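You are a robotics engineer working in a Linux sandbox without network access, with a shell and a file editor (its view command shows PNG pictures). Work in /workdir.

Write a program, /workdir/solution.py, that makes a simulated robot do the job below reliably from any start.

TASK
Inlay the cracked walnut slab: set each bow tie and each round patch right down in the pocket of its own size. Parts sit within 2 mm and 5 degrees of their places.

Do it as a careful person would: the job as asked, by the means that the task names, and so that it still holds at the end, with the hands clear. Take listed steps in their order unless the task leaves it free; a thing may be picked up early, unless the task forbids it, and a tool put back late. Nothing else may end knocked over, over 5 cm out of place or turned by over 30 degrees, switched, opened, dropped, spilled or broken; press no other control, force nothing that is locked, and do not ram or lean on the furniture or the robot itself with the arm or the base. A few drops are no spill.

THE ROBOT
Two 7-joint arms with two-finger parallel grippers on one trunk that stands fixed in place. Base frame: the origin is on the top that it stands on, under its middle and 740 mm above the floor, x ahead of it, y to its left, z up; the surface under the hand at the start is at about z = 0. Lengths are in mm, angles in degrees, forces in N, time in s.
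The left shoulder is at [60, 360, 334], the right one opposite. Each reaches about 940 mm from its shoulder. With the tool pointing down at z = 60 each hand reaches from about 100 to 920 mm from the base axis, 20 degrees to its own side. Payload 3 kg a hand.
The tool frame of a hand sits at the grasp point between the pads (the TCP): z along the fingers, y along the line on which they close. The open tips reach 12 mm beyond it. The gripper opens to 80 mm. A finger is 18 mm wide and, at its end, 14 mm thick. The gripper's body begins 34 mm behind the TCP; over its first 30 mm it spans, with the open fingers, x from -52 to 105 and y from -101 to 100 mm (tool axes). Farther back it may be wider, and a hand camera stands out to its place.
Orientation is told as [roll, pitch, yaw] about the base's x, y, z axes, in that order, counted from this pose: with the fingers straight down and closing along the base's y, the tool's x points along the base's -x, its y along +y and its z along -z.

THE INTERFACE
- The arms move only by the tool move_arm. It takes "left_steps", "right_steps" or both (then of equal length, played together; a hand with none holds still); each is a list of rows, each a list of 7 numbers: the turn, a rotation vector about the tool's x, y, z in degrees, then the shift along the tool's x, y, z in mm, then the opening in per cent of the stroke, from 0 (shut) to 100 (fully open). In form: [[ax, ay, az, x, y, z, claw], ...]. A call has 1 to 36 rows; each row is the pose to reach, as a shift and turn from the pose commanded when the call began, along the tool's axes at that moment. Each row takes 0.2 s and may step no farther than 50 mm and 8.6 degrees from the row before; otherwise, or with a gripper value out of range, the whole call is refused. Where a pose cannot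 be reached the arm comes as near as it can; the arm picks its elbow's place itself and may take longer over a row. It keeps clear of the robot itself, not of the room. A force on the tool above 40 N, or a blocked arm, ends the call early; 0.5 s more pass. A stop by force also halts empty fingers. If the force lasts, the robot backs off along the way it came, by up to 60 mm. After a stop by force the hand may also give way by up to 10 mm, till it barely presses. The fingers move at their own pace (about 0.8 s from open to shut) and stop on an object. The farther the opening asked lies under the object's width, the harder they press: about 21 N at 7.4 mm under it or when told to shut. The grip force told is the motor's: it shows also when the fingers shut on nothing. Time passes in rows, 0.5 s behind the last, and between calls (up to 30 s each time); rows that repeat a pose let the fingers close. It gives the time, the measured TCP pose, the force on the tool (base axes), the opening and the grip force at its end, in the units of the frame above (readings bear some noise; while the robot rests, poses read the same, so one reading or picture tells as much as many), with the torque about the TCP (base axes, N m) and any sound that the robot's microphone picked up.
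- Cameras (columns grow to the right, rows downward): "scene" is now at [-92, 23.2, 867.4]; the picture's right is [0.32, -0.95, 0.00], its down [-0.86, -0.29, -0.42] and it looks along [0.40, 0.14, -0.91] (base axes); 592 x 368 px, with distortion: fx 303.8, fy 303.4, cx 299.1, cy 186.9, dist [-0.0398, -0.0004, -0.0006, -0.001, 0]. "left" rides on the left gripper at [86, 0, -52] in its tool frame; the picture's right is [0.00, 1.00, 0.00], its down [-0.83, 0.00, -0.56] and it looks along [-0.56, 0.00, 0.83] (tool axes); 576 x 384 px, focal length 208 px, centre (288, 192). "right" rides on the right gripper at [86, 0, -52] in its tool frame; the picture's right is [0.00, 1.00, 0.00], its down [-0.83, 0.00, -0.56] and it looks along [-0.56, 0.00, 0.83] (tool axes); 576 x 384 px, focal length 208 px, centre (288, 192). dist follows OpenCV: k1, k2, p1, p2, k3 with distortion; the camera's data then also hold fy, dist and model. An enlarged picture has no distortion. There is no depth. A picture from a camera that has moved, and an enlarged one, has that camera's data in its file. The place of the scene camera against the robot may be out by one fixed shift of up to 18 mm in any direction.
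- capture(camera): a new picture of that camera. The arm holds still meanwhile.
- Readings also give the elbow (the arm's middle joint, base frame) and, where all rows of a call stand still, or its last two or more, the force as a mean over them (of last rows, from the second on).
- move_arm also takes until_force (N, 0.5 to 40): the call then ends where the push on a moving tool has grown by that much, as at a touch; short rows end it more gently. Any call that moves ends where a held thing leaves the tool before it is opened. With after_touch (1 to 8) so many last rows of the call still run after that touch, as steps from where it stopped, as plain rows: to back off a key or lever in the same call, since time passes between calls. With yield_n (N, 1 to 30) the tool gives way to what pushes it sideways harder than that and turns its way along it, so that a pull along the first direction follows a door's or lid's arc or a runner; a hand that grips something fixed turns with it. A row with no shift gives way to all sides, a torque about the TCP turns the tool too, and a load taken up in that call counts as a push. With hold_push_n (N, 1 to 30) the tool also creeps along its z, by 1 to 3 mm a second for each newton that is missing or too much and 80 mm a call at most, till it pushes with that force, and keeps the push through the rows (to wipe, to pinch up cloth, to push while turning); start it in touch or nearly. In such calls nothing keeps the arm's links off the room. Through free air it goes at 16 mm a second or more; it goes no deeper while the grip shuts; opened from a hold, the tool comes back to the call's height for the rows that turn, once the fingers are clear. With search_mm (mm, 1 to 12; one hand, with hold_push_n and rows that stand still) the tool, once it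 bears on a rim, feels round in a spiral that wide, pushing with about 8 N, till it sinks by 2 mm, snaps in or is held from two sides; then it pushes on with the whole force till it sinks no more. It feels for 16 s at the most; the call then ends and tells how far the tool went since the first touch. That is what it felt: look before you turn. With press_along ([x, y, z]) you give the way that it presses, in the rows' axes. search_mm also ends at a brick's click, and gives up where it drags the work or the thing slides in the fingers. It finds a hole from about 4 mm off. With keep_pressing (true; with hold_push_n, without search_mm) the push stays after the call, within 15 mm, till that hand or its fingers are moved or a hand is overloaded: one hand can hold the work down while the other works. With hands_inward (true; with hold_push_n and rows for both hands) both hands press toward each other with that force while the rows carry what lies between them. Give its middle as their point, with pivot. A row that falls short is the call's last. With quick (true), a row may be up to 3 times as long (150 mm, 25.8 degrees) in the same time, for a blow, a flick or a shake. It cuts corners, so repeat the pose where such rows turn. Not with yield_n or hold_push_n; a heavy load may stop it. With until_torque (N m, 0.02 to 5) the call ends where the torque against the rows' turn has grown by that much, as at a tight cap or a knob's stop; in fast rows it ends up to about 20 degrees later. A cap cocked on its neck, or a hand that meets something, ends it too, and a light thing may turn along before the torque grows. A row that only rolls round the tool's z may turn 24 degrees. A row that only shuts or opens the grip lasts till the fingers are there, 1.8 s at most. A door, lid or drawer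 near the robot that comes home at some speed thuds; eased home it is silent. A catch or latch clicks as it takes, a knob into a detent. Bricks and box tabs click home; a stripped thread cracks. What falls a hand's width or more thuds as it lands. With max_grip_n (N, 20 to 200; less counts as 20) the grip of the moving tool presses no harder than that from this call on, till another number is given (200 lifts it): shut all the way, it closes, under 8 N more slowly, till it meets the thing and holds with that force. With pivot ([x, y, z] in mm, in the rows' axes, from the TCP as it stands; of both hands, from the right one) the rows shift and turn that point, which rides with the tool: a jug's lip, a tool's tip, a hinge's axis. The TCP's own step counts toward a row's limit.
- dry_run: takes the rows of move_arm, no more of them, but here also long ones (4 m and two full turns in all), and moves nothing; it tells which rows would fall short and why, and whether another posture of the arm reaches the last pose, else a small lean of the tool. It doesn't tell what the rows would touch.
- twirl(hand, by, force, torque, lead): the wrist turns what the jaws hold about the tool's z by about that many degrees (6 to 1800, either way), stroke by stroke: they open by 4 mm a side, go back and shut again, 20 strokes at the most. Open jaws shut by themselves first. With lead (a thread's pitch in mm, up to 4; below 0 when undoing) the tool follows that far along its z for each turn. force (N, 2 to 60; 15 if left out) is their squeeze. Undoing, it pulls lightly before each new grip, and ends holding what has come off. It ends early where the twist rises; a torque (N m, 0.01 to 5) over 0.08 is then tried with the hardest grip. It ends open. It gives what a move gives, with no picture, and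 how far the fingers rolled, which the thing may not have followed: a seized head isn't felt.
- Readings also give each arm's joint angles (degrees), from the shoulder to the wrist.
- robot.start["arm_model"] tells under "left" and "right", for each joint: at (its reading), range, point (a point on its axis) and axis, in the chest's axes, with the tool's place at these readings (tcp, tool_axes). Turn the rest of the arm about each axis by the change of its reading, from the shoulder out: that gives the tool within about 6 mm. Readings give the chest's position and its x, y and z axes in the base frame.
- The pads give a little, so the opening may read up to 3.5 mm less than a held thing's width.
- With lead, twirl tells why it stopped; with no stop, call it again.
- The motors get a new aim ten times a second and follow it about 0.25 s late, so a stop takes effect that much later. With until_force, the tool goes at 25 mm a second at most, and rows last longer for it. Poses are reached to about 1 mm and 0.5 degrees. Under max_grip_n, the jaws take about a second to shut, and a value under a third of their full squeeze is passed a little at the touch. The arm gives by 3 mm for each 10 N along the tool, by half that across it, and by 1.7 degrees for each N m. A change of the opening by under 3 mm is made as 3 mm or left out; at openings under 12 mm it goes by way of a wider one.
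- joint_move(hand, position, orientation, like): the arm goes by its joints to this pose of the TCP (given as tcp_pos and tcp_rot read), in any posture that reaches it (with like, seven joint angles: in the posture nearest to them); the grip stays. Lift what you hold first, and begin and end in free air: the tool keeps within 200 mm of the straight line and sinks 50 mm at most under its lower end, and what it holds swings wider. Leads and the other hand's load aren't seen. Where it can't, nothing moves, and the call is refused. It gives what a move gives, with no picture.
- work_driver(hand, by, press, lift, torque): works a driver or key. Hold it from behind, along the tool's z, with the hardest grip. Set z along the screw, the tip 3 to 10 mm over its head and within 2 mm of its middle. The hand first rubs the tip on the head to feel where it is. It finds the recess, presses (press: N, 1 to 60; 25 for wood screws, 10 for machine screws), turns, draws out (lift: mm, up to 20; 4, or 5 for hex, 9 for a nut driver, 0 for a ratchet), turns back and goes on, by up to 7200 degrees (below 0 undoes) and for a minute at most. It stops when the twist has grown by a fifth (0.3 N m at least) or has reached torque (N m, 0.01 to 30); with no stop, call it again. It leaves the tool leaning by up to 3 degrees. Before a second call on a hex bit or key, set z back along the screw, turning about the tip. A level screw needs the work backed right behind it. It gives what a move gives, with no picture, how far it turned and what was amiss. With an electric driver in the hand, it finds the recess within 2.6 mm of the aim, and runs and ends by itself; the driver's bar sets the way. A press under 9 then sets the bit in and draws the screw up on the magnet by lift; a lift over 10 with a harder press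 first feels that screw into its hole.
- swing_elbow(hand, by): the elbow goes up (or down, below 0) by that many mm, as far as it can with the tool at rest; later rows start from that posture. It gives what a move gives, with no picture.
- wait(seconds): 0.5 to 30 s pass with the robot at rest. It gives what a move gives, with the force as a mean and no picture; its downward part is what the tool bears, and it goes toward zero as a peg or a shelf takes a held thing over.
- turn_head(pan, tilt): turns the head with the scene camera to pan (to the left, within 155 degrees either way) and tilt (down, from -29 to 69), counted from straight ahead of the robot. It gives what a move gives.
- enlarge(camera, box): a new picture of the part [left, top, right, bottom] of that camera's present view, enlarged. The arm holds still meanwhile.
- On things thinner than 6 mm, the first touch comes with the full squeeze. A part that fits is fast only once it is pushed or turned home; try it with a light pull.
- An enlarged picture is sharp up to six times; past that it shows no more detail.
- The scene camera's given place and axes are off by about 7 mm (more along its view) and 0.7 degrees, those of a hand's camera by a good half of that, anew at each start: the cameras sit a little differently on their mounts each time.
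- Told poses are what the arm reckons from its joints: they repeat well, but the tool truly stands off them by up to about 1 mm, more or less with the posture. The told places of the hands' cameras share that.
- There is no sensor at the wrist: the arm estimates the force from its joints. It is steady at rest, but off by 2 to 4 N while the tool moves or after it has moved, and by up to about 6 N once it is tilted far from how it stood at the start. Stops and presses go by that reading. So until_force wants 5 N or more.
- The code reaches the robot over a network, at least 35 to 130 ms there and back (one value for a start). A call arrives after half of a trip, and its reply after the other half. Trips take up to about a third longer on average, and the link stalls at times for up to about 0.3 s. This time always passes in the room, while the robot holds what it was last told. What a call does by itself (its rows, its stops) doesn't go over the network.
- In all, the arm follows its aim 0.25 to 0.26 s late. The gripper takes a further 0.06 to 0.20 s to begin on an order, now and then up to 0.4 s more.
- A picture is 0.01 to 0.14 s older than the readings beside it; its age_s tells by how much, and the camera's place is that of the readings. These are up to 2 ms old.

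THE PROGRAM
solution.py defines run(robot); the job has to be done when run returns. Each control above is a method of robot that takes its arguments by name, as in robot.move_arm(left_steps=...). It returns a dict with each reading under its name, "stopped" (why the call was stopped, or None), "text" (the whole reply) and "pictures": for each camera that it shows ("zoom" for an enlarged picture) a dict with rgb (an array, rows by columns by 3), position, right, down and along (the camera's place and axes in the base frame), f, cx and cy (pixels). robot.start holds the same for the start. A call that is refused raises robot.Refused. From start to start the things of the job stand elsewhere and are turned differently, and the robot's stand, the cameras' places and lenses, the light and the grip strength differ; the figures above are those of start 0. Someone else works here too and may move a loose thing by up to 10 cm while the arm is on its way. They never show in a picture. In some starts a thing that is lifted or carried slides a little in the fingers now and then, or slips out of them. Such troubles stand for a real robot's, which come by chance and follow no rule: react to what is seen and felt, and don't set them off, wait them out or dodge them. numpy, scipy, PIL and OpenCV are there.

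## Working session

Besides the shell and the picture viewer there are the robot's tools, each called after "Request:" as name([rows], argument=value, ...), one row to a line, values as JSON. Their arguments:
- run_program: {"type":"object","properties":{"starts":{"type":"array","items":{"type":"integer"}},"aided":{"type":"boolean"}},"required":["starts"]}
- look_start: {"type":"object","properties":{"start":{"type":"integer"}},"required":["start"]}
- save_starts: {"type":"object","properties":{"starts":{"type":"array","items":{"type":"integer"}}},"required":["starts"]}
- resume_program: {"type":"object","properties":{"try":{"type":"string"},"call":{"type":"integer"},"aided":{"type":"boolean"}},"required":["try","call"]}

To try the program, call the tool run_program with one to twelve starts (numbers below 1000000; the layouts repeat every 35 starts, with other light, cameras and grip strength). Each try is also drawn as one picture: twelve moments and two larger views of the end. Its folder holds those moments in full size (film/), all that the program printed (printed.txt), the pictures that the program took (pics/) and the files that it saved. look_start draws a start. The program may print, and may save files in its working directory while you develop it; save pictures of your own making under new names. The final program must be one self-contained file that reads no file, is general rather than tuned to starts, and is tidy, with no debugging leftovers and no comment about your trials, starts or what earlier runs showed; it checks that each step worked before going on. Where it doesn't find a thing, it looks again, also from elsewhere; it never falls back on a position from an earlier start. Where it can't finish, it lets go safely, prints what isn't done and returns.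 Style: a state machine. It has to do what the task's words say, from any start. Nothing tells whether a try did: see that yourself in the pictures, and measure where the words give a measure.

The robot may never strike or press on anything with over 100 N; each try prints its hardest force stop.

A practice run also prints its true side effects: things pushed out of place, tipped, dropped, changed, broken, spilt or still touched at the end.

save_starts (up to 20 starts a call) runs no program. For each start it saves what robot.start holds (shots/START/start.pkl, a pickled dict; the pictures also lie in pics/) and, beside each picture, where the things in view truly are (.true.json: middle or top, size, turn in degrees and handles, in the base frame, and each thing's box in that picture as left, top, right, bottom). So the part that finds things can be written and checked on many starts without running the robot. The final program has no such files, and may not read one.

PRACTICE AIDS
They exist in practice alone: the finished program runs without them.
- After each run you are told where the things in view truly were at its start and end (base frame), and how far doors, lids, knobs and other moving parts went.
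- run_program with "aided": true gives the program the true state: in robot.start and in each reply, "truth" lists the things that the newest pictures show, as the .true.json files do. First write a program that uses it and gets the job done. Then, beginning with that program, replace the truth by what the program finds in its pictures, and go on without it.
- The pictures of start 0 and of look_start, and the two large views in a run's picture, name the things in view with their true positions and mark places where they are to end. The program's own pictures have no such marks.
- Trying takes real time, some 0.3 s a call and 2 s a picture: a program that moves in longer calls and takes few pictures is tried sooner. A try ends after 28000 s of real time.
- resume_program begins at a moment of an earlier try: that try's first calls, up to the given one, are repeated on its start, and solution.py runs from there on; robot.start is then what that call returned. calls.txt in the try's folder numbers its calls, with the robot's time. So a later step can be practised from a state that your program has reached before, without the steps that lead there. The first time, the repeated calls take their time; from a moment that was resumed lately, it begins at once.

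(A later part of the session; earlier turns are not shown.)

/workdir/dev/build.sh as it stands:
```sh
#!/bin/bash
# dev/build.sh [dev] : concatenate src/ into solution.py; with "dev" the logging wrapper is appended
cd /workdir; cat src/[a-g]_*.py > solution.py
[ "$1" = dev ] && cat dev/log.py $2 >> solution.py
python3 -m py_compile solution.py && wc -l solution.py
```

```bash
cd /workdir && cat src/g_job.py | sed -n 1,340p
```

```text
# ------------------------------------------------------------------ the job

class State(Enum):
    # Once, in this order:
    RISE = auto()
    FIND_SLAB = auto()
    MAP_POCKETS = auto()
    CALIBRATE = auto()
    SURVEY = auto()
    # For each part, in this order:
    CHOOSE = auto()
    APPROACH = auto()
    PICK = auto()
    CARRY = auto()
    AIM = auto()
    INSERT = auto()
    PRESS = auto()
    # When a step hasn't worked; these lead back to CHOOSE:
    SET_DOWN = auto()
    RECOVER = auto()
    EXAMINE = auto()
    DRAW_OUT = auto()
    CHECK_SLAB = auto()
    # At the end:
    INSPECT = auto()
    FINISH = auto()


MOST_FAILURES = 8  # for one pocket in one round
MOST_SURVEYS = 4   # for one missing part
MOST_ROUNDS = 3    # over all the pockets
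MOST_ROUTES = 12   # planned for one move of an arm
MOST_STATES = 700


def area(low, high, z):
    return [[x, y, z] for x in (low[0], high[0]) for y in (low[1], high[1])]


def name_of(kind):
    return f"{kind[1]} mm " + ("bow tie" if kind[0] == "tie" else "round patch")


class Job:
    """The state machine.  Each state's method does its step and names the next state."""

    def __init__(self, robot):
        self.arms = [Arm(robot, name) for name in SIDE]
        self.room = Room(self.arms)
        self.arm = self.arms[0]  # the one at work
        self.pocket = None       # the one being filled
        self.part = None         # the one meant for it
        self.way = None          # the Reach to that part
        self.taker = None        # the arm and holds for seating it, if it needs a new grip first
        self.in_hand = None      # the held part's pose in the tool's frame
        self.entry = None        # the Reach to the pocket
        self.goal = None         # the tool's pose with the held part seated
        self.dismissed = []      # strays that were examined in vain
        self.slab_in_doubt = False
        self.surveys = 0
        self.rounds = 0

    def run(self):
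        state = State.RISE
        try:
            for _ in range(MOST_STATES):
                if state is State.FINISH:
                    break
                state = getattr(self, state.name.lower())()
        except Exception as error:
            print(f"Stopped in {state.name}: {error!r}")
        self.finish()

    def setback(self, why, state):
        """Count a failure against the pocket in hand and go on to a state that mends it."""
        print(f"{name_of(self.pocket.kind)}: {why}")
        self.pocket.failures += 1
        return state

    # -------------------------------------------------------------- getting about

    def holding(self):
        return self.in_hand is not None and self.arm.width > min(self.way.hold.width - 6, 12)

    def travel(self, arm, posture):
        """Take an arm to a posture, with the other one parked.  True if it got there."""
        other = self.room.other(arm)
        if posture is not arm.parked and np.abs(other.joints - other.parked).max() > 15:
            self.travel(other, other.parked)
        loaded = arm is self.arm and self.in_hand is not None
        load = Box(self.in_hand, half_size(self.part.kind)) if loaded else None
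        goal, mishaps = arm.chain.place(posture)[1][0], 0
        for _ in range(MOST_ROUTES):
            route = self.room.route(arm, posture, hand_balls(arm.width, load),
                                    LOW + 5 if loaded else np.inf)
            if route is None:
                if mishaps or arm.pose[2, 3] > 110:
                    return False
                arm.go(moved(arm.pose, 40 * UP), until_force=15)
            else:
                failed = arm.follow(route, 90 if loaded else 260)
                if failed is None:
                    if arm.miss(goal) < 6 and arm.stands_in(posture):
                        return True
                    continue
                bumped = arm.stopped
                arm.rest()
                if loaded and not self.holding():
                    return False
                self.room.barred.append((arm, failed))
                if bumped:
                    arm.go(moved(arm.pose, 25 * UP), until_force=15)
            mishaps += 1
            if mishaps > 3:
                break
        return False

    def let_go(self):
        """Lower the held part straight down until it bears, and leave it there."""
        arm, self.in_hand = self.arm, None
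        arm.go(moved(arm.pose, (TIP - arm.pose[2, 3]) * UP), 5, until_force=6)
        arm.jaws(min(arm.width + 14, STROKE))
        arm.go(back(arm.pose, STAND_OFF), until_force=15)

    # -------------------------------------------------------------- looking

    def hidden_by(self):
        """What may stand between a camera and a loose part."""
        seated = [Box(p.pose, half_size(p.kind) + 2) for p in self.room.seated()]
        return seated + (self.room.leaflet or [])

    def view_from(self, arm, pose, points=None):
        """A view with the empty hand at a pose, or None if it can't go there."""
        posture = self.room.posture(arm, [pose])[0]
        if posture is None or not self.travel(arm, posture):
            return None
        if arm.opening < STROKE:
            arm.jaws(STROKE)
        return arm.look(points, self.hidden_by())

    def overview(self, arm, shift=(0, 0, 0), enlarged=True):
        """A view of the whole slab from above."""
        slab = self.room.slab
        pose = hand_pose(slab.pose[:3, 3] * [1, 1, 0] + [40, 0, 335] + shift, 0, 22)
        outline = apply(slab.pose, corners(slab.half * [1.04, 0.9, 1])[1::2])
        return self.view_from(arm, pose, outline if enlarged else None)

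    def views_of(self, place, distance, half, count):
        """So many views of a square round a place: one from above, then from all sides."""
        lookouts, views = self.room.lookouts(place, distance), []

        def rank(way):
            along = (way.pose @ CAMERA)[:3, 2]
            new = min((np.linalg.norm(along - v.pose[:3, 2]) for v in views), default=-along[2])
            return way.cost + 30 * (way.arm is not self.arm) - 500 * new
        while lookouts and len(views) < count:
            way = min(lookouts, key=rank)
            lookouts.remove(way)
            view = self.view_from(way.arm, way.pose, area(place - half, place + half, place[2]))
            if view:
                views.append(view)
                self.arm = way.arm
        return views

    def note_parts(self, view, low, high):
        """Bring the lists of loose parts and of strays up to date within an area."""
        room = self.room
        found = find_parts(view, low, high, room.slab)

        def stays(part):
            place = part.pose[:3, 3]
            inside = ((place[:2] > np.add(low, 55)) & (place[:2] < np.subtract(high, 55))).all()
            shown = inside and view.sees(apply(part.pose, corners(part.box.half))).all()
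            there = part.examined and view.sample(view.stuff(part.kind[0]), place[None, None]) > 0.5
            return (there or not shown) and all(apart(part.pose, new.pose) > 15 for new in found)
        room.parts = [p for p in room.parts if stays(p)] + found
        strays = [s for s in room.strays if all(p.box.distance(s.place) > 8 for p in found)]
        strays += find_strays(view, low, high, room.slab, room.seated() + room.parts)
        least = 60 if self.surveys < 3 else 0  # faint ones are mostly the slab's own pale grain
        room.strays = []
        for stray in sorted((s for s in strays if s.size > least), key=lambda s: -s.size):
            noted = [s.place for s in self.dismissed + room.strays if s.form == stray.form]
            if all(np.linalg.norm((stray.place - place)[:2]) > 30 for place in noted):
                room.strays.append(stray)

    def doubt(self, part):
        """Count a loose part as a stray, since it can't be what it was taken for."""
        self.room.parts.remove(part)
        self.room.strays.insert(0, Stray(part.kind[0], part.pose[:3, 3]))

    def missing(self, form):
        """The kinds of a form of which a part is neither seated nor known to lie anywhere."""
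        known = [p.kind for p in self.room.seated() + self.room.parts]
        return [k for k in KINDS if k[0] == form and known.count(k) < KIT.count(k)]

    # -------------------------------------------------------------- learning the scene

    def rise(self):
        """Lift both hands over all that may stand on the benches, and park them."""
        for arm in self.arms:
            arm.go(moved(arm.pose, max(TALL + 70 - arm.pose[2, 3], 0) * UP), 45)
        for arm in self.arms:
            self.travel(arm, arm.parked)
        return State.FIND_SLAB

    def find_slab(self):
        """Look down with both hands, from other places if the slab doesn't show."""
        for x, y, pitch in ((380, 200, 25), (430, 100, 30), (370, 280, 10)):
            views = []
            for arm in self.arms:
                view = self.view_from(arm, hand_pose([x, arm.side * y, TALL + 50], 0, pitch))
                if view:
                    arm.cast = arm.cast + view.balance()
                    views.append(view)
            self.room.slab = find_slab(views)
            if self.room.slab:
                return State.MAP_POCKETS
        print("The slab is not in sight.")
        return State.FINISH

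    def map_pockets(self):
        """Find the size and place of each pocket."""
        room = self.room
        for shift, arm in product(((0, 0, 0), (30, 50, 0), (-20, -50, 0)), self.arms[::-1]):
            view = self.overview(arm, shift)
            found = find_pockets(view, room.slab) if view else []
            if len(found) > len(room.pockets):
                room.pockets = sorted(found, key=lambda p: KINDS.index(p.kind))
            if len(room.pockets) == len(KIT):
                break
        if len(room.pockets) < 4:
            print("The pockets are not in sight.")
            return State.FINISH
        return State.CALIBRATE

    def calibrate(self):
        """Find how each camera sits on its hand, from the pockets seen from several sides."""
        slab, pockets = self.room.slab, self.room.pockets
        x, y = slab.pose[:2, 3]
        stations = ((-80, 0, 30), (0, -65, 22), (0, 0, 5), (0, 65, 22), (80, 0, 30))
        for arm in self.arms[::-1]:
            views = [self.overview(arm)]
            middle = np.array([x - 20, np.clip(arm.side * 10, y - 110, y + 110), SLAB_TOP])
            for distance in (250, 330):
                for aside, yaw, pitch in stations:
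                    target = middle + [0, aside, 0]
                    shown = area(target - [80, 130, 0], target + [120, 130, 0], SLAB_TOP)
                    views.append(self.view_from(arm, facing(target, distance, yaw, pitch), shown))
                views = list(filter(None, views))
                for _ in range(2):
                    sightings = [find_pockets(view, slab) for view in views]
                    arm.mount, places, misfit = calibrate(views, sightings, pockets)
                    for view in views:
                        view.pose = view.told @ arm.mount
                    for pocket, place in zip(pockets, places):
                        pocket.pose = frame(place, pocket.pose[:3, :3])
                if misfit < 0.4 and sum(len(s) > 2 for s in sightings) >= 5:
                    break
            else:
                print(f"The {arm.name} camera's views don't agree.")
                return State.FINISH
            self.room.slab = find_slab(views[:1]) or slab
        return State.SURVEY

    def survey(self):
        """Look over the whole bench, each time from other places."""
        room = self.room
        x, y = room.slab.pose[:2, 3]
        ahead, aside = ((0, 0), (40, 90), (-10, -90), (80, 30))[self.surveys % 4]
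        self.surveys += 1
        middle = self.arms[int(y > 0)]
        strips = [(middle, y - 250, y + 250), (self.arms[0], y + 130, y + WORK_AREA[1]),
                  (self.arms[1], y - WORK_AREA[1], y - 130)]
        for arm, y0, y1 in sorted(strips, key=lambda strip: strip[0] is not middle):
            for hand_x, pitch, x0, x1 in ((x + 100, 12, 260, x + 330), (350, 30, -20, 380)):
                pose = hand_pose([hand_x + ahead, (y0 + y1) / 2 + aside, TALL + 40], 0, pitch)
                view = self.view_from(arm, pose, area((x0, y0), (x1, y1), 0))
                if view and not room.leaflet:
                    leaflet = find_leaflet(arm.look(), room.slab)
                    room.leaflet = None if leaflet is None else leaflet_boxes(leaflet)
                    view.blockers += room.leaflet or []
                if view:
                    self.note_parts(view, (x0, y0), (x1, y1))
                    self.arm = arm
        if not room.leaflet and self.surveys < MOST_SURVEYS:
            return State.SURVEY
        return State.CHOOSE

    def examine(self):
        """Find out from several sides what a stray is and how it lies."""
        room = self.room
        views = self.views_of(room.strays[0].place, 240, 80, 4)
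        stray, known = room.strays.pop(0), room.seated() + room.parts
        kinds = self.missing(stray.form)
        part = len(views) > 1 and find_any_pose(views, kinds, stray.place, room.slab, known)
        if not part:
            self.dismissed.append(stray)
            return State.CHOOSE
        for pocket in room.pockets:
            home = apart(pocket.pose, part.pose) < 4 and tilt_of(part.pose) < 15
            if home and pocket.kind == part.kind and pocket.presses < 2:
                for way, _ in room.seatings(pocket, part):
                    if self.travel(way.arm, way.posture) and way.arm.go(moved(way.pose, 30 * UP)):
                        self.arm, self.pocket, self.part = way.arm, pocket, part
                        return State.PRESS
        room.parts.append(part)
        return State.CHOOSE

    def check_slab(self):
        """Find the slab and its pockets anew, and see whether anything lies on it."""
        room, self.slab_in_doubt = self.room, False
        view = self.overview(self.arm, enlarged=False)
        slab = view and find_slab([view])
        if slab and apart(slab.pose, room.slab.pose) > 6:
            spin = wrap(yaw_of(slab.pose) - yaw_of(room.slab.pose), 180)
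            slab.pose = upright(slab.pose[:3, 3], yaw_of(room.slab.pose) + spin)
            for pocket in room.pockets:
                pocket.pose = slab.pose @ inv(room.slab.pose) @ pocket.pose
            room.slab = slab
        view = self.overview(self.arm)
        if view:
            for seen, pocket in product(find_pockets(view, room.slab), room.pockets):
                if seen.kind == pocket.kind and apart(seen.pose, pocket.pose) < 22:
                    pocket.pose = seen.pose
            outline = apply(room.slab.pose, corners(room.slab.half))[:, :2]
            self.note_parts(view, outline.min(0), outline.max(0))
        return State.CHOOSE

    # -------------------------------------------------------------- fetching a part

    def choose(self):
        """Take the next empty pocket, and decide which arm fetches which part for it."""
        room = self.room
        if self.slab_in_doubt:
            return State.CHECK_SLAB
        seated = [part.kind for part in room.seated()]
        for part in [p for p in room.parts if seated.count(p.kind) == KIT.count(p.kind)]:
            self.doubt(part)
        room.strays = [stray for stray in room.strays if self.missing(stray.form)]
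        if room.strays:
```

```bash
cd /workdir && cat src/g_job.py | sed -n 341,645p
```

```text
            return State.EXAMINE
        empty = [p for p in room.pockets if not p.filled and p.failures < MOST_FAILURES]
        if not empty:
            return State.INSPECT
        self.pocket = empty[0]
        parts = [p for p in room.parts if p.kind == self.pocket.kind]
        if not parts and self.surveys < MOST_SURVEYS:
            return State.SURVEY
        self.way, self.taker = self.plan(parts)
        if not self.way and self.rounds:  # still hemmed in, with the other loose parts gone
            self.way = cheapest(room.slide(p) for p in parts if not room.on_slab(p.pose[:3, 3]))
        if not self.way:
            self.pocket.failures, self.surveys = MOST_FAILURES, 1
            return self.setback("out of reach" if parts else "not found", State.CHOOSE)
        self.arm, self.part = self.way.arm, self.way.part
        return State.APPROACH if self.way.hold else State.DRAW_OUT

    def plan(self, parts):
        """The best way to grip one of some parts, and the taker if that grip can't seat it."""
        room = self.room
        on_slab = [p for p in parts if room.on_slab(p.pose[:3, 3])]
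        for group in (on_slab, [p for p in parts if p not in on_slab]):
            best, takers = None, {}
            for part in group:
                for insertion, holds in room.seatings(self.pocket, part):
                    takers.setdefault(part, (insertion.arm, holds))
                    later = insertion.cost + 15 * (insertion.arm is not self.arm)
                    if not is_tipped(part) and (not best or best.cost > later + holds[0].cost):
                        best = cheapest([best, room.grasp(insertion.arm, part, holds, later)])
            if best:
                return best, None
            for holds_of in (all_holds, pinching_holds):
                best = cheapest(room.grasp(arm, part, holds) for part in takers
                                for arm, holds in product(self.arms, [holds_of(part)]))
                if best:
                    return best, takers[best.part]
        return None, None

    def approach(self):
        """Hover over the part and make sure that it still lies there."""
        arm, way, part = self.arm, self.way, self.part
        if not self.travel(arm, way.posture):
            self.room.failed.append(way)
            return self.setback("no way to it", State.CHOOSE)
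        arm.jaws(way.opening)
        view = arm.look(apply(part.pose, corners(part.box.half + 12)), self.hidden_by())
        fit = fit_part(view, part, reach=6)
        if fit.seen < 0.2:
            return State.PICK
        if fit.agree < (0.3 if part.examined else 0.5):
            self.room.failed.append(way)
            return self.setback("no longer where it was", State.RECOVER)
        before, part.pose = part.pose, fit.pose
        if apart(before, part.pose) > 4:
            return self.setback("has shifted", State.CHOOSE)
        way.pose, way.start = (part.pose @ inv(before) @ pose for pose in (way.pose, way.start))
        return State.PICK

    def pick(self):
        """Grip the part, lift it, and see that it came along."""
        arm, way, part = self.arm, self.way, self.part
        if arm.go(between(way.start, way.pose, 0.4), until_force=10):
            arm.go(way.pose, until_force=10)
        if arm.miss(way.pose) > 3:
            arm.go(way.start)
            self.room.failed += [way, way]
            return self.setback("the fingers don't get round it", State.CHOOSE)
        arm.jaws(0)
        if not min(way.hold.width - 5, 15) < arm.width < way.hold.width + 5:
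            arm.jaws(way.opening)
            arm.go(way.start)
            self.room.failed.append(way)
            return self.setback("no grip on it", State.RECOVER)
        self.in_hand = squared(inv(arm.pose) @ part.pose, part.kind)
        self.room.parts.remove(part)
        arm.go(way.start, 15)
        seen = self.holding() and self.measure_in_hand()
        if not self.holding():
            return self.slipped()
        return State.CARRY if seen and not self.taker else State.SET_DOWN

    def slipped(self):
        self.part.pose, self.in_hand = self.arm.pose @ self.in_hand, None
        return self.setback("slipped out of the fingers", State.RECOVER)

    def measure_in_hand(self):
        """See how the part sits between the fingers.  True if it was seen well."""
        arm, kind = self.arm, self.part.kind
        view = arm.look(apply(arm.pose @ self.in_hand, corners(half_size(kind) + 9)))
        mask = view.stuff(kind[0])
        slack = [3, 2, 3, 3, 6, 3 if kind[0] == "tie" else 0]
        best, least = None, 0.5  # glare on its top may hide half of its outline
        for lean, reach in ((0, 4), (0, 9), (-15, 6), (15, 6)):
            guess = arm.pose @ step([0, 0, 0, 0, lean, 0]) @ self.in_hand
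            fit = fit_shape(view, mask, part_shape(kind), guess, slack, reach)
            if fit.seen > 0.25 and fit.agree > least:
                best, least = fit, fit.agree + 0.15
            if least > 1:
                break
        if best:
            self.in_hand = inv(arm.pose) @ best.pose
        return bool(best)

    def set_down(self):
        """Put the held part on a free spot of the bench, to be gripped anew."""
        room, arm, part, grip = self.room, self.arm, self.part, self.way.hold
        part.pose = arm.pose @ self.in_hand
        takers = (self.taker or (arm, seating_holds(part.kind)), (arm, fetching_holds(part.kind)))
        for taker, in_hand in product(takers, (self.in_hand, inv(grip.tool))):
            ways = room.resting_places(arm, part, in_hand, grip, *taker)
            if ways:
                break
        for way in ways[:6] + [self.way]:  # failing all else, back to where it came from
            if self.travel(arm, way.posture):
                break
            if not self.holding():
                return self.slipped()
        else:
            self.let_go()
            return self.setback("no better place to put it down", State.RECOVER)
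        rest = way.pose @ self.in_hand
        seen = self.measure_in_hand()
        down = rest @ inv(self.in_hand)
        if self.holding() and arm.go(moved(down, 7 * UP), until_force=10):
            arm.go(moved(down, -9 * UP), 3, until_force=6)
        arm.rest()
        if not self.holding():
            return self.slipped()
        self.in_hand = None
        arm.jaws(min(grip.width + 16, STROKE))
        arm.go(back(arm.pose, 20))
        arm.go(way.start)
        if (seen or self.taker) and way is not self.way:
            room.parts.append(lying(part.kind, rest))
        else:
            room.strays.append(Stray(part.kind[0], rest[:3, 3]))
        self.pocket.failures += 1
        return State.CHOOSE

    def draw_out(self):
        """Bear on a part that can't be gripped where it lies, and slide it into the open."""
        arm, way, part = self.arm, self.way, self.part
        self.room.failed.append(way)
        if not self.travel(arm, way.posture):
            return self.setback("no way to it", State.CHOOSE)
        arm.jaws(0)
        if arm.go(moved(way.pose, 7 * UP), until_force=10):
            if not arm.go(moved(way.pose, -6 * UP), 1, until_force=6):
                arm.push(6)
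                arm.go(moved(arm.pose, (way.onward[-1] - way.pose)[:3, 3]), 10, until_force=10)
                part.pose = moved(part.pose, (arm.pose - way.pose)[:3, 3] * [1, 1, 0])
        arm.go(back(arm.pose, STAND_OFF))
        self.room.parts.remove(part)
        return self.setback("was hemmed in", State.RECOVER)

    def recover(self):
        """The part isn't where it should be: look round the place where it last was."""
        room, part = self.room, self.part
        place = part.pose[:3, 3] * [1, 1, 0]
        place[2] = THICK / 2 + SLAB_TOP * room.on_slab(place)
        self.dismissed = []
        view = next(iter(self.views_of(place, 320, 180, 1)), None)
        mistaken = part in room.parts
        if mistaken:
            room.parts.remove(part)
        if view:
            self.note_parts(view, place[:2] - 180, place[:2] + 180)
        for twin in [p for p in room.parts if mistaken and apart(p.pose, part.pose) < 5]:
            self.doubt(twin)
        return State.CHOOSE

    # -------------------------------------------------------------- seating it

    def carry(self):
        """Take the held part to just over its pocket."""
        self.entry = self.room.insertion(self.arm, self.pocket, self.part, self.in_hand,
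                                         self.way.hold.width)
        if self.entry is None:
            return self.setback("this grip doesn't reach the pocket", State.SET_DOWN)
        if self.travel(self.arm, self.entry.posture):
            return State.AIM
        return self.try_again("no way to the pocket")

    def try_again(self, why):
        """Come at the pocket another way; every third time, with a new grip."""
        if not self.holding():
            return self.slipped()
        self.room.failed.append(self.entry)
        return self.setback(why, State.SET_DOWN if self.pocket.failures % 3 == 2 else State.CARRY)

    def aim(self):
        """See the held part and its pocket from the same place."""
        arm, pocket, kind = self.arm, self.pocket, self.pocket.kind
        seen = self.measure_in_hand()
        if not seen:
            arm.rest()
        if not self.holding():
            return self.slipped()
        tips = apply(inv(self.in_hand), hand_balls(arm.width)[:, :3])[:, 2].min() + THICK / 2
        if not seen or tips < 6:
            return self.setback("sits badly in the fingers", State.SET_DOWN)
        held = arm.pose @ self.in_hand
        view = arm.look(apply(pocket.pose, corners(half_size(kind) * [1, 1, 0] + [9, 9, 0])),
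                        [Box(held, half_size(kind) + 1), *self.hidden_by()])
        fit = fit_pocket(view, kind, pocket.pose)
        if fit.seen < 0.25 or fit.agree < 0.64:
            self.slab_in_doubt = True
            self.room.failed.append(self.entry)
            return self.setback("its pocket is not in sight", State.SET_DOWN)
        pocket.pose = upright([*fit.pose[:2, 3], SLAB_TOP], yaw_of(fit.pose))
        spin = yaw_of(held) - yaw_of(pocket.pose)
        if kind[0] == "tie":
            spin -= wrap(spin, 180)
        self.goal = pocket.seat @ upright([0, 0, 0], spin) @ inv(self.in_hand)
        return State.INSERT

    def insert(self):
        """Lower the part until it touches, and work it in if it bears on the pocket's rim.

        A round patch is twisted rather than slid about, which would tip it between the pads.
        """
        arm, goal, form = self.arm, self.goal, self.part.kind[0]
        along_sight = unit(goal[:3, 0] * [1, 1, 0])  # where the camera's measure is least sure

        def over_goal(height):
            return (self.holding() and apart(arm.pose, goal) < 4
                    and arm.pose[2, 3] - goal[2, 3] < height)

        def on_rim():
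            return over_goal(15) and not over_goal(5)
        arm.go(moved(goal, 30 * UP))
        for aside, search in ((0, 1.5), (-1.1, 2.5), (1.1, 3.5)):
            aim = moved(goal, aside * along_sight)
            if self.holding() and arm.go(moved(aim, 17 * UP), 7, until_force=12):
                arm.go(moved(aim, -3 * UP), 4, until_force=7)
            if on_rim() and form == "round":
                arm.twist(8, self.pocket.pose[:3, 3])
            elif on_rim():
                arm.push(11, search_mm=search)
            if not on_rim():
                break
        arm.rest()
        if over_goal(5.5):
            self.part.pose, self.in_hand, self.pocket.presses = self.pocket.seat, None, 0
            arm.jaws(arm.width + 10)
            arm.go(moved(arm.pose, 26 * UP), 13)
            return State.PRESS
        if self.holding():
            arm.go(moved(arm.pose, 30 * UP), 10)
        return self.try_again("didn't go in")

    def press(self):
        """Press the part home with the shut fingertips, and feel how high it stands."""
        room, arm, pocket = self.room, self.arm, self.pocket
        pocket.presses += 1
        arm.jaws(0)
        touch = touching(pocket.seat[:3, 3] + THICK / 2 * UP, arm.pose)
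        arm.go(moved(touch, -8 * UP), 1, until_force=8)
        felt = bool(arm.stopped)
        proud, before = arm.pose[2, 3] - touch[2, 3], np.inf
        while felt and 0.7 < proud < before - 0.5:
            arm.push(13)
            proud, before = min(proud, arm.pose[2, 3] - touch[2, 3]), proud
        arm.go(moved(arm.pose, 32 * UP))
        if not felt or abs(proud) > 1.8:
            return self.setback(f"stands {proud:.1f} mm off its seat", State.RECOVER)
        pocket.filled, self.surveys, room.failed, room.barred = True, 1, [], []
        return State.CHOOSE

    # -------------------------------------------------------------- the end

    def inspect(self):
        """Look over the slab, and go round again if a pocket is still empty."""
        room = self.room
        self.rounds += 1
        view = self.overview(self.arm, enlarged=False)
        for pocket in room.pockets if view else []:
            top = [[[x * pocket.kind[1], 0, THICK / 2] for x in (-0.3, -0.2, 0.2, 0.3)]]
            if view.sample(view.stuff(pocket.kind[0]), apply(pocket.seat, top)).mean() < 0.4:
                pocket.filled = False
        if all(p.filled for p in room.pockets) or self.rounds == MOST_ROUNDS:
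            return State.FINISH
        for pocket in room.pockets:
            pocket.failures = pocket.presses = 0
        self.dismissed, self.surveys, room.failed, room.barred = [], self.rounds, [], []
        room.parts = [part for part in room.parts if not part.examined]
        return State.SURVEY

    def finish(self):
        """Let go of anything still held, clear the hands away, and say what isn't done."""
        if self.in_hand is not None:
            self.let_go()
        for arm in self.arms:
            self.travel(arm, arm.parked)
        left = list(KIT)
        for part in self.room.seated():
            left.remove(part.kind)
        print("Not seated: " + ", ".join(map(name_of, left)) if left else "All parts are seated.")


def run(robot):
    Job(robot).run()
```

View /workdir/runs/035_start81/film/10_723s.png

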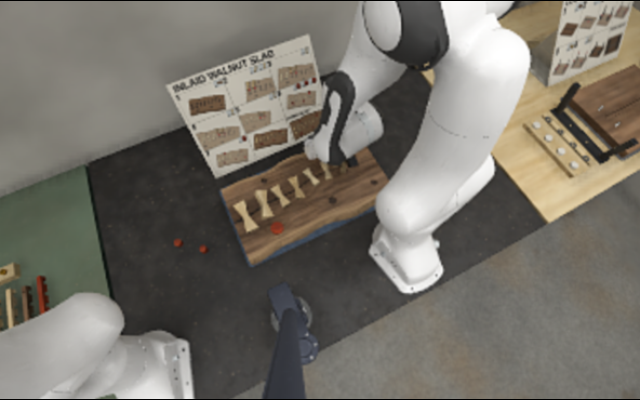

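```bash
cd /workdir && awk 'length>100' src/*.py; dev/build.sh dev && rm -rf tmp/src_036 && cp -r src tmp/src_036
```

```text
2188 solution.py
```

Request:
run_program(starts=[91,92,93,94,95,96,97,98,99,100,101,116])

```text
start 91: the program ran to its end; ended at 825 s after 559 calls; force stops 0; side effects: none; picture: runs/036_start91/film.png
truly, at the start (base frame, mm): maple bow tie middle [310.0, -289.0, 11.0], turned -82.0 degrees; maple bow tie middle [164.0, 267.0, 11.0], turned -108.0 degrees; maple bow tie middle [246.0, 371.0, 11.0], turned -114.0 degrees; maple bow tie middle [517.0, -239.0, 11.0], turned -62.0 degrees; maple bow tie middle [201.0, -277.0, 11.0], turned -95.0 degrees; maple bow tie middle [422.0, 396.0, 11.0], turned -81.0 degrees; maple bow tie middle [355.0, 362.0, 11.0], turned -121.0 degrees; maple bow tie middle [439.0, -251.0, 11.0], turned -96.0 degrees; round red patch middle [317.0, 431.0, 11.0], turned -76.0 degrees; round red patch middle [120.0, -246.0, 11.0], turned 68.0 degrees; round red patch middle [368.0, -249.0, 11.0], turned 1.0 degrees; round red patch middle [446.0, 465.0, 11.0], turned 85.0 degrees; leaflet middle [629.0, 55.0, 133.0], turned -85.0 degrees; cracked walnut slab middle [360.0, 60.0, 21.0], turned -90.0 degrees
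truly, at the end (base frame, mm): maple bow tie middle [354.0, 257.0, 40.0], turned 4.0 degrees; maple bow tie middle [366.0, 198.0, 40.0], turned -8.0 degrees; maple bow tie middle [370.0, 142.0, 40.0], turned 7.0 degrees; maple bow tie middle [374.0, 88.0, 40.0], turned -5.0 degrees; maple bow tie middle [388.0, -18.0, 40.0], turned -12.0 degrees; maple bow tie middle [387.0, 34.0, 40.0], turned -170.0 degrees; maple bow tie middle [384.0, -68.0, 40.0], turned 8.0 degrees; maple bow tie middle [386.0, -116.0, 40.0], turned 165.0 degrees; round red patch middle [282.0, 190.0, 40.0], turned 74.0 degrees; round red patch middle [434.0, -75.0, 40.0], turned 42.0 degrees; round red patch middle [292.0, 10.0, 40.0], turned -179.0 degrees; round red patch middle [290.0, -130.0, 40.0], turned -155.0 degrees; round red patch middle [443.0, 165.0, 40.0], turned 9.0 degrees

start 92: the program ran to its end; ended at 879 s after 605 calls; force stops 1, the hardest at 40 N; side effects: none; picture: runs/036_start92/film.png
truly, at the start (base frame, mm): maple bow tie middle [327.0, -287.0, 11.0], turned -105.0 degrees; maple bow tie middle [254.0, 380.0, 11.0], turned -106.0 degrees; maple bow tie middle [374.0, 381.0, 11.0], turned -88.0 degrees; maple bow tie middle [464.0, -304.0, 11.0], turned -79.0 degrees; maple bow tie middle [168.0, -209.0, 11.0], turned -82.0 degrees; maple bow tie middle [465.0, 370.0, 11.0], turned -111.0 degrees; maple bow tie middle [319.0, 346.0, 11.0], turned -97.0 degrees; maple bow tie middle [526.0, -188.0, 11.0], turned -106.0 degrees; round red patch middle [309.0, 472.0, 11.0], turned -89.0 degrees; round red patch middle [260.0, -315.0, 11.0], turned -53.0 degrees; round red patch middle [400.0, -329.0, 11.0], turned -11.0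 degrees; round red patch middle [465.0, 496.0, 11.0], turned 29.0 degrees; round red patch middle [253.0, 517.0, 11.0], turned 126.0 degrees; leaflet middle [615.0, 139.0, 133.0], turned -90.0 degrees; cracked walnut slab middle [360.0, 60.0, 21.0], turned -90.0 degrees
truly, at the end (base frame, mm): maple bow tie middle [354.0, 257.0, 40.0], turned 4.0 degrees; maple bow tie middle [366.0, 198.0, 40.0], turned 172.0 degrees; maple bow tie middle [369.0, 142.0, 40.0], turned 7.0 degrees; maple bow tie middle [374.0, 88.0, 40.0], turned 175.0 degrees; maple bow tie middle [388.0, -18.0, 40.0], turned 168.0 degrees; maple bow tie middle [387.0, 34.0, 40.0], turned 10.0 degrees; maple bow tie middle [386.0, -116.0, 40.0], turned -15.0 degrees; maple bow tie middle [384.0, -68.0, 40.0], turned 8.0 degrees; round red patch middle [282.0, 190.0, 40.0], turned -150.0 degrees; round red patch middle [434.0, -75.0, 40.0], turned -53.0 degrees; round red patch middle [292.0, 10.0, 40.0], turned -9.0 degrees; round red patch middle [290.0, -130.0, 40.0], turned 149.0 degrees; round red patch middle [443.0, 165.0, 40.0], turned -84.0 degrees

start 93: the program ran to its end; ended at 787 s after 525 calls; force stops 0; side effects: none; picture: runs/036_start93/film.png
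truly, at the start (base frame, mm): maple bow tie middle [291.0, -516.0, 11.0], turned -96.0 degrees; maple bow tie middle [84.0, 83.0, 11.0], turned -83.0 degrees; maple bow tie middle [466.0, 124.0, 11.0], turned -117.0 degrees; maple bow tie middle [420.0, -551.0, 11.0], turned -86.0 degrees; maple bow tie middle [384.0, 174.0, 11.0], turned -103.0 degrees; maple bow tie middle [171.0, 115.0, 11.0], turned -131.0 degrees; maple bow tie middle [342.0, -495.0, 11.0], turned -96.0 degrees; round red patch middle [327.0, 102.0, 11.0], turned -119.0 degrees; round red patch middle [220.0, -620.0, 11.0], turned -146.0 degrees; round red patch middle [354.0, -567.0, 11.0], turned -21.0 degrees; round red patch middle [269.0, 181.0, 11.0], turned 31.0 degrees; round red patch middle [67.0, 215.0, 11.0], turned 178.0 degrees; leaflet middle [588.0, -198.0, 133.0], turned -87.0 degrees; cracked walnut slab middle [310.0, -190.0, 21.0], turned -90.0 degrees
truly, at the end (base frame, mm): maple bow tie middle [304.0, 7.0, 40.0], turned 4.0 degrees; maple bow tie middle [316.0, -52.0, 40.0], turned -8.0 degrees; maple bow tie middle [324.0, -162.0, 40.0], turned -5.0 degrees; maple bow tie middle [319.0, -108.0, 40.0], turned 7.0 degrees; maple bow tie middle [338.0, -268.0, 40.0], turned -12.0 degrees; maple bow tie middle [337.0, -216.0, 40.0], turned 10.0 degrees; maple bow tie middle [336.0, -366.0, 40.0], turned 165.0 degrees; maple bow tie middle [334.0, -318.0, 40.0], turned 8.0 degrees; round red patch middle [232.0, -60.0, 40.0], turned 1.0 degrees; round red patch middle [384.0, -325.0, 40.0], turned 125.0 degrees; round red patch middle [242.0, -240.0, 40.0], turned -21.0 degrees; round red patch middle [240.0, -380.0, 40.0], turned 92.0 degrees; round red patch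 middle [393.0, -85.0, 40.0], turned -59.0 degrees; foot holder middle [457.0, 760.0, 11.0], turned -90.0 degrees

start 94: the program ran to its end; ended at 763 s after 499 calls; force stops 1, the hardest at 40 N; side effects: none; picture: runs/036_start94/film.png
truly, at the start (base frame, mm): maple bow tie middle [326.0, -205.0, 11.0], turned -79.0 degrees; maple bow tie middle [401.0, 466.0, 11.0], turned -85.0 degrees; maple bow tie middle [558.0, -56.0, 11.0], turned -98.0 degrees; maple bow tie middle [157.0, -133.0, 11.0], turned -107.0 degrees; maple bow tie middle [474.0, 483.0, 11.0], turned -105.0 degrees; maple bow tie middle [277.0, 476.0, 11.0], turned -82.0 degrees; maple bow tie middle [498.0, -149.0, 11.0], turned -100.0 degrees; round red patch middle [256.0, 543.0, 11.0], turned -72.0 degrees; round red patch middle [189.0, -236.0, 11.0], turned -20.0 degrees; round red patch middle [445.0, -134.0, 11.0], turned 44.0 degrees; round red patch middle [367.0, 548.0, 11.0], turned 91.0 degrees; round red patch middle [358.0, 620.0, 11.0], turned -67.0 degrees; leaflet middle [652.0, 223.0, 133.0], turned -84.0 degrees; cracked walnut slab middle [360.0, 160.0, 21.0], turned -90.0 degrees
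truly, at the end (base frame, mm): maple bow tie middle [354.0, 357.0, 40.0], turned -176.0 degrees; maple bow tie middle [366.0, 298.0, 40.0], turned 172.0 degrees; maple bow tie middle [369.0, 242.0, 40.0], turned 7.0 degrees; maple bow tie middle [374.0, 188.0, 40.0], turned -5.0 degrees; maple bow tie middle [387.0, 134.0, 40.0], turned 10.0 degrees; maple bow tie middle [388.0, 82.0, 40.0], turned 168.0 degrees; maple bow tie middle [384.0, 32.0, 40.0], turned 8.0 degrees; maple bow tie middle [386.0, -16.0, 40.0], turned 165.0 degrees; round red patch middle [282.0, 290.0, 40.0], turned -42.0 degrees; round red patch middle [434.0, 25.0, 40.0], turned -140.0 degrees; round red patch middle [292.0, 110.0, 40.0], turned -166.0 degrees; round red patch middle [443.0, 265.0, 40.0], turned 4.0 degrees; round red patch middle [290.0, -30.0, 40.0], turned -125.0 degrees

start 95: the program ran to its end; ended at 778 s after 526 calls; force stops 0; side effects: none; picture: runs/036_start95/film.png
truly, at the start (base frame, mm): maple bow tie middle [326.0, -420.0, 11.0], turned -71.0 degrees; maple bow tie middle [177.0, 245.0, 11.0], turned -65.0 degrees; maple bow tie middle [246.0, 290.0, 11.0], turned -76.0 degrees; maple bow tie middle [514.0, -374.0, 11.0], turned -86.0 degrees; maple bow tie middle [172.0, -284.0, 11.0], turned -85.0 degrees; maple bow tie middle [390.0, 279.0, 11.0], turned -108.0 degrees; maple bow tie middle [333.0, 309.0, 11.0], turned -73.0 degrees; maple bow tie middle [396.0, -329.0, 11.0], turned -103.0 degrees; round red patch middle [294.0, 376.0, 11.0], turned -103.0 degrees; round red patch middle [252.0, -374.0, 11.0], turned -35.0 degrees; round red patch middle [415.0, -465.0, 11.0], turned -2.0 degrees; round red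 patch middle [438.0, 361.0, 11.0], turned 66.0 degrees; round red patch middle [345.0, 426.0, 11.0], turned 75.0 degrees; leaflet middle [643.0, -92.0, 133.0], turned -87.0 degrees; cracked walnut slab middle [360.0, -40.0, 21.0], turned -90.0 degrees
truly, at the end (base frame, mm): maple bow tie middle [354.0, 157.0, 40.0], turned -176.0 degrees; maple bow tie middle [366.0, 98.0, 40.0], turned 172.0 degrees; maple bow tie middle [369.0, 42.0, 40.0], turned -173.0 degrees; maple bow tie middle [374.0, -12.0, 40.0], turned 175.0 degrees; maple bow tie middle [387.0, -66.0, 40.0], turned -170.0 degrees; maple bow tie middle [389.0, -118.0, 40.0], turned 168.0 degrees; maple bow tie middle [384.0, -168.0, 40.0], turned -172.0 degrees; maple bow tie middle [386.0, -216.0, 40.0], turned 165.0 degrees; round red patch middle [282.0, 90.0, 40.0], turned -103.0 degrees; round red patch middle [434.0, -175.0, 40.0], turned -66.0 degrees; round red patch middle [292.0, -90.0, 40.0], turned -31.0 degrees; round red patch middle [443.0, 65.0, 40.0], turned 66.0 degrees; round red patch middle [290.0, -230.0, 40.0], turned -135.0 degrees

start 96: the program ran to its end; ended at 1278 s after 831 calls; force stops 0; side effects: none; picture: runs/036_start96/film.png
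truly, at the start (base frame, mm): maple bow tie middle [327.0, -256.0, 11.0], turned -109.0 degrees; maple bow tie middle [204.0, 388.0, 11.0], turned -96.0 degrees; maple bow tie middle [380.0, 391.0, 11.0], turned -74.0 degrees; maple bow tie middle [519.0, -257.0, 11.0], turned -74.0 degrees; maple bow tie middle [210.0, -243.0, 11.0], turned -107.0 degrees; maple bow tie middle [469.0, 402.0, 11.0], turned -87.0 degrees; maple bow tie middle [280.0, 382.0, 11.0], turned -79.0 degrees; maple bow tie middle [445.0, -278.0, 11.0], turned -61.0 degrees; round red patch middle [284.0, 477.0, 11.0], turned -83.0 degrees; round red patch middle [249.0, -334.0, 11.0], turned -38.0 degrees; round red patch middle [332.0, -363.0, 11.0], turned 37.0 degrees; round red patch middle [518.0, 370.0, 11.0], turned 30.0 degrees; round red patch middle [263.0, 527.0, 11.0], turned -129.0 degrees; leaflet middle [652.0, 33.0, 133.0], turned -85.0 degrees; cracked walnut slab middle [360.0, 60.0, 21.0], turned -90.0 degrees
truly, at the end (base frame, mm): maple bow tie middle [354.0, 257.0, 40.0], turned 4.0 degrees; maple bow tie middle [366.0, 198.0, 40.0], turned 172.0 degrees; maple bow tie middle [369.0, 142.0, 40.0], turned -173.0 degrees; maple bow tie middle [374.0, 88.0, 40.0], turned 175.0 degrees; maple bow tie middle [388.0, -18.0, 40.0], turned 168.0 degrees; maple bow tie middle [387.0, 34.0, 40.0], turned -170.0 degrees; maple bow tie middle [384.0, -68.0, 40.0], turned 8.0 degrees; maple bow tie middle [386.0, -116.0, 40.0], turned 165.0 degrees; round red patch middle [282.0, 190.0, 40.0], turned -113.0 degrees; round red patch middle [434.0, -75.0, 40.0], turned -38.0 degrees; round red patch middle [292.0, 10.0, 40.0], turned -22.0 degrees; round red patch middle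 [290.0, -130.0, 40.0], turned -90.0 degrees; round red patch middle [626.0, 254.0, 10.0], turned -40.0 degrees

start 97: the program ran to its end; ended at 646 s after 445 calls; force stops 0; side effects: none; picture: runs/036_start97/film.png
truly, at the start (base frame, mm): maple bow tie middle [323.0, -216.0, 11.0], turned -80.0 degrees; maple bow tie middle [253.0, 496.0, 11.0], turned -84.0 degrees; maple bow tie middle [398.0, 478.0, 11.0], turned -86.0 degrees; maple bow tie middle [475.0, -193.0, 11.0], turned -84.0 degrees; maple bow tie middle [144.0, -19.0, 11.0], turned -134.0 degrees; maple bow tie middle [456.0, 481.0, 11.0], turned -80.0 degrees; maple bow tie middle [319.0, 477.0, 11.0], turned -88.0 degrees; maple bow tie middle [385.0, -151.0, 11.0], turned -99.0 degrees; round red patch middle [327.0, 544.0, 11.0], turned -73.0 degrees; round red patch middle [237.0, -245.0, 11.0], turned -70.0 degrees; round red patch middle [410.0, -228.0, 11.0], turned 10.0 degrees; round red patch middle [447.0, 597.0, 11.0], turned 30.0 degrees; leaflet middle [641.0, 82.0, 133.0], turned -97.0 degrees; cracked walnut slab middle [360.0, 160.0, 21.0], turned -90.0 degrees
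truly, at the end (base frame, mm): maple bow tie middle [354.0, 357.0, 40.0], turned 4.0 degrees; maple bow tie middle [366.0, 298.0, 40.0], turned 172.0 degrees; maple bow tie middle [369.0, 242.0, 40.0], turned 7.0 degrees; maple bow tie middle [374.0, 188.0, 40.0], turned -5.0 degrees; maple bow tie middle [388.0, 82.0, 40.0], turned 168.0 degrees; maple bow tie middle [387.0, 134.0, 40.0], turned -170.0 degrees; maple bow tie middle [384.0, 32.0, 40.0], turned -172.0 degrees; maple bow tie middle [386.0, -16.0, 40.0], turned 165.0 degrees; round red patch middle [282.0, 290.0, 40.0], turned -73.0 degrees; round red patch middle [434.0, 25.0, 40.0], turned -71.0 degrees; round red patch middle [292.0, 110.0, 40.0], turned 100.0 degrees; round red patch middle [290.0, -30.0, 40.0], turned 0.0 degrees; round red patch middle [443.0, 265.0, 40.0], turned -12.0 degrees

start 98: the program ran to its end; ended at 743 s after 507 calls; force stops 0; side effects: none; picture: runs/036_start98/film.png
truly, at the start (base frame, mm): maple bow tie middle [333.0, -487.0, 11.0], turned -83.0 degrees; maple bow tie middle [137.0, 111.0, 11.0], turned -89.0 degrees; maple bow tie middle [398.0, 184.0, 11.0], turned -86.0 degrees; maple bow tie middle [482.0, -472.0, 11.0], turned -114.0 degrees; maple bow tie middle [508.0, 172.0, 11.0], turned -84.0 degrees; maple bow tie middle [341.0, 172.0, 11.0], turned -117.0 degrees; maple bow tie middle [262.0, -458.0, 11.0], turned -71.0 degrees; round red patch middle [253.0, 228.0, 11.0], turned -64.0 degrees; round red patch middle [420.0, -516.0, 11.0], turned -16.0 degrees; round red patch middle [320.0, 256.0, 11.0], turned 40.0 degrees; round red patch middle [150.0, 199.0, 11.0], turned 109.0 degrees; leaflet middle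 [660.0, -102.0, 133.0], turned -87.0 degrees; cracked walnut slab middle [360.0, -140.0, 21.0], turned -90.0 degrees
truly, at the end (base frame, mm): maple bow tie middle [354.0, 57.0, 40.0], turned -176.0 degrees; maple bow tie middle [366.0, -2.0, 40.0], turned 172.0 degrees; maple bow tie middle [374.0, -112.0, 40.0], turned 175.0 degrees; maple bow tie middle [369.0, -58.0, 40.0], turned 7.0 degrees; maple bow tie middle [389.0, -218.0, 40.0], turned -12.0 degrees; maple bow tie middle [387.0, -166.0, 40.0], turned -170.0 degrees; maple bow tie middle [386.0, -316.0, 40.0], turned 165.0 degrees; maple bow tie middle [383.0, -268.0, 40.0], turned 8.0 degrees; round red patch middle [282.0, -10.0, 40.0], turned 116.0 degrees; round red patch middle [434.0, -275.0, 40.0], turned -14.0 degrees; round red patch middle [292.0, -190.0, 40.0], turned -76.0 degrees; round red patch middle [290.0, -330.0, 40.0], turned -172.0 degrees; round red patch middle [443.0, -35.0, 40.0], turned -132.0 degrees; short red strip middle [352.0, 647.0, 10.0], turned 0.0 degrees; short walnut rail middle [342.0, 690.0, 10.0], turned 0.0 degrees

start 99: the program ran to its end; ended at 786 s after 523 calls; force stops 0; side effects: none; picture: runs/036_start99/film.png
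truly, at the start (base frame, mm): maple bow tie middle [278.0, -564.0, 11.0], turned -99.0 degrees; maple bow tie middle [115.0, 19.0, 11.0], turned -99.0 degrees; maple bow tie middle [346.0, 132.0, 11.0], turned -96.0 degrees; maple bow tie middle [407.0, -517.0, 11.0], turned -91.0 degrees; maple bow tie middle [434.0, 125.0, 11.0], turned -31.0 degrees; maple bow tie middle [238.0, 103.0, 11.0], turned -132.0 degrees; maple bow tie middle [351.0, -503.0, 11.0], turned -89.0 degrees; round red patch middle [154.0, 167.0, 11.0], turned 123.0 degrees; round red patch middle [441.0, -594.0, 11.0], turned 40.0 degrees; round red patch middle [233.0, 160.0, 11.0], turned 88.0 degrees; round red patch middle [136.0, 224.0, 11.0], turned 83.0 degrees; leaflet middle [617.0, -186.0, 133.0], turned -87.0 degrees; cracked walnut slab middle [310.0, -190.0, 21.0], turned -90.0 degrees
truly, at the end (base frame, mm): maple bow tie middle [304.0, 7.0, 40.0], turned -176.0 degrees; maple bow tie middle [316.0, -52.0, 40.0], turned 172.0 degrees; maple bow tie middle [324.0, -162.0, 40.0], turned -5.0 degrees; maple bow tie middle [319.0, -108.0, 40.0], turned 7.0 degrees; maple bow tie middle [338.0, -268.0, 40.0], turned 168.0 degrees; maple bow tie middle [337.0, -216.0, 40.0], turned -170.0 degrees; maple bow tie middle [336.0, -366.0, 40.0], turned 165.0 degrees; maple bow tie middle [334.0, -318.0, 40.0], turned -172.0 degrees; round red patch middle [232.0, -60.0, 40.0], turned 153.0 degrees; round red patch middle [384.0, -325.0, 40.0], turned 33.0 degrees; round red patch middle [242.0, -240.0, 40.0], turned -170.0 degrees; round red patch middle [240.0, -380.0, 40.0], turned 148.0 degrees; round red patch middle [393.0, -85.0, 40.0], turned -157.0 degrees; foot holder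 middle [457.0, 760.0, 11.0], turned -90.0 degrees

start 100: the program ran to its end; ended at 756 s after 517 calls; force stops 0; side effects: none; picture: runs/036_start100/film.png
truly, at the start (base frame, mm): maple bow tie middle [269.0, -550.0, 11.0], turned -98.0 degrees; maple bow tie middle [111.0, 5.0, 11.0], turned -60.0 degrees; maple bow tie middle [354.0, 142.0, 11.0], turned -90.0 degrees; maple bow tie middle [530.0, -481.0, 11.0], turned -55.0 degrees; maple bow tie middle [407.0, 147.0, 11.0], turned -112.0 degrees; maple bow tie middle [233.0, 107.0, 11.0], turned -103.0 degrees; maple bow tie middle [407.0, -493.0, 11.0], turned -74.0 degrees; round red patch middle [161.0, 159.0, 11.0], turned -85.0 degrees; round red patch middle [337.0, -587.0, 11.0], turned 23.0 degrees; round red patch middle [213.0, 165.0, 11.0], turned 67.0 degrees; round red patch middle [177.0, 277.0, 11.0], turned 172.0 degrees; leaflet middle [610.0, -89.0, 133.0], turned -84.0 degrees; cracked walnut slab middle [310.0, -190.0, 21.0], turned -90.0 degrees
truly, at the end (base frame, mm): maple bow tie middle [304.0, 7.0, 40.0], turned -176.0 degrees; maple bow tie middle [316.0, -52.0, 40.0], turned 172.0 degrees; maple bow tie middle [324.0, -162.0, 40.0], turned 175.0 degrees; maple bow tie middle [319.0, -108.0, 40.0], turned 7.0 degrees; maple bow tie middle [339.0, -268.0, 40.0], turned -12.0 degrees; maple bow tie middle [337.0, -216.0, 40.0], turned 10.0 degrees; maple bow tie middle [336.0, -366.0, 40.0], turned -15.0 degrees; maple bow tie middle [334.0, -318.0, 40.0], turned 8.0 degrees; round red patch middle [232.0, -60.0, 40.0], turned -55.0 degrees; round red patch middle [384.0, -325.0, 40.0], turned 38.0 degrees; round red patch middle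 [242.0, -240.0, 40.0], turned -126.0 degrees; round red patch middle [393.0, -85.0, 40.0], turned -173.0 degrees; foot holder middle [457.0, 760.0, 11.0], turned -90.0 degrees

start 101: the program ran to its end; ended at 676 s after 456 calls; force stops 0; side effects: none; picture: runs/036_start101/film.png
truly, at the start (base frame, mm): maple bow tie middle [313.0, -282.0, 11.0], turned -110.0 degrees; maple bow tie middle [214.0, 398.0, 11.0], turned -132.0 degrees; maple bow tie middle [387.0, 372.0, 11.0], turned -81.0 degrees; maple bow tie middle [561.0, -171.0, 11.0], turned -93.0 degrees; maple bow tie middle [140.0, -164.0, 11.0], turned 63.0 degrees; maple bow tie middle [449.0, 418.0, 11.0], turned -68.0 degrees; maple bow tie middle [317.0, 382.0, 11.0], turned -77.0 degrees; maple bow tie middle [451.0, -267.0, 11.0], turned -108.0 degrees; round red patch middle [324.0, 446.0, 11.0], turned -98.0 degrees; round red patch middle [168.0, -256.0, 11.0], turned -157.0 degrees; round red patch middle [384.0, -334.0, 11.0], turned -23.0 degrees; round red patch middle [444.0, 349.0, 11.0], turned 81.0 degrees; round red patch middle [389.0, 506.0, 11.0], turned 74.0 degrees; leaflet middle [654.0, 153.0, 133.0], turned -84.0 degrees; cracked walnut slab middle [360.0, 60.0, 21.0], turned -90.0 degrees
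truly, at the end (base frame, mm): maple bow tie middle [354.0, 257.0, 40.0], turned 4.0 degrees; maple bow tie middle [366.0, 198.0, 40.0], turned 172.0 degrees; maple bow tie middle [369.0, 142.0, 40.0], turned 7.0 degrees; maple bow tie middle [374.0, 88.0, 40.0], turned 175.0 degrees; maple bow tie middle [388.0, -18.0, 40.0], turned -12.0 degrees; maple bow tie middle [387.0, 34.0, 40.0], turned -170.0 degrees; maple bow tie middle [384.0, -68.0, 40.0], turned 8.0 degrees; maple bow tie middle [386.0, -116.0, 40.0], turned 165.0 degrees; round red patch middle [282.0, 190.0, 40.0], turned -157.0 degrees; round red patch middle [434.0, -75.0, 40.0], turned 143.0 degrees; round red patch middle [292.0, 10.0, 40.0], turned -143.0 degrees; round red patch middle [290.0, -130.0, 40.0], turned 81.0 degrees; round red patch middle [443.0, 165.0, 40.0], turned 134.0 degrees

start 116: the program ran to its end; ended at 838 s after 562 calls; force stops 0; side effects: none; picture: runs/036_start116/film.png
truly, at the start (base frame, mm): maple bow tie middle [240.0, -527.0, 11.0], turned -98.0 degrees; maple bow tie middle [80.0, 77.0, 11.0], turned -77.0 degrees; maple bow tie middle [326.0, 133.0, 11.0], turned -86.0 degrees; maple bow tie middle [543.0, -466.0, 11.0], turned -19.0 degrees; maple bow tie middle [380.0, 148.0, 11.0], turned -97.0 degrees; maple bow tie middle [232.0, 100.0, 11.0], turned -86.0 degrees; maple bow tie middle [383.0, -519.0, 11.0], turned 168.0 degrees; round red patch middle [207.0, 212.0, 11.0], turned -68.0 degrees; round red patch middle [442.0, -523.0, 11.0], turned 44.0 degrees; round red patch middle [329.0, 213.0, 11.0], turned 77.0 degrees; round red patch middle [279.0, 152.0, 11.0], turned 96.0 degrees; leaflet middle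 [592.0, -158.0, 133.0], turned -88.0 degrees; cracked walnut slab middle [310.0, -190.0, 21.0], turned -90.0 degrees
truly, at the end (base frame, mm): maple bow tie middle [304.0, 7.0, 40.0], turned 4.0 degrees; maple bow tie middle [316.0, -52.0, 40.0], turned 172.0 degrees; maple bow tie middle [324.0, -162.0, 40.0], turned 175.0 degrees; maple bow tie middle [320.0, -108.0, 40.0], turned 7.0 degrees; maple bow tie middle [339.0, -268.0, 40.0], turned 168.0 degrees; maple bow tie middle [337.0, -216.0, 40.0], turned -170.0 degrees; maple bow tie middle [336.0, -366.0, 40.0], turned -15.0 degrees; maple bow tie middle [334.0, -318.0, 40.0], turned -172.0 degrees; round red patch middle [232.0, -60.0, 40.0], turned -39.0 degrees; round red patch middle [384.0, -325.0, 40.0], turned -16.0 degrees; round red patch middle [242.0, -240.0, 40.0], turned 12.0 degrees; round red patch middle [393.0, -85.0, 40.0], turned 137.0 degrees; round red patch middle [240.0, -380.0, 40.0], turned 157.0 degrees; foot holder middle [457.0, 760.0, 11.0], turned -90.0 degrees
```

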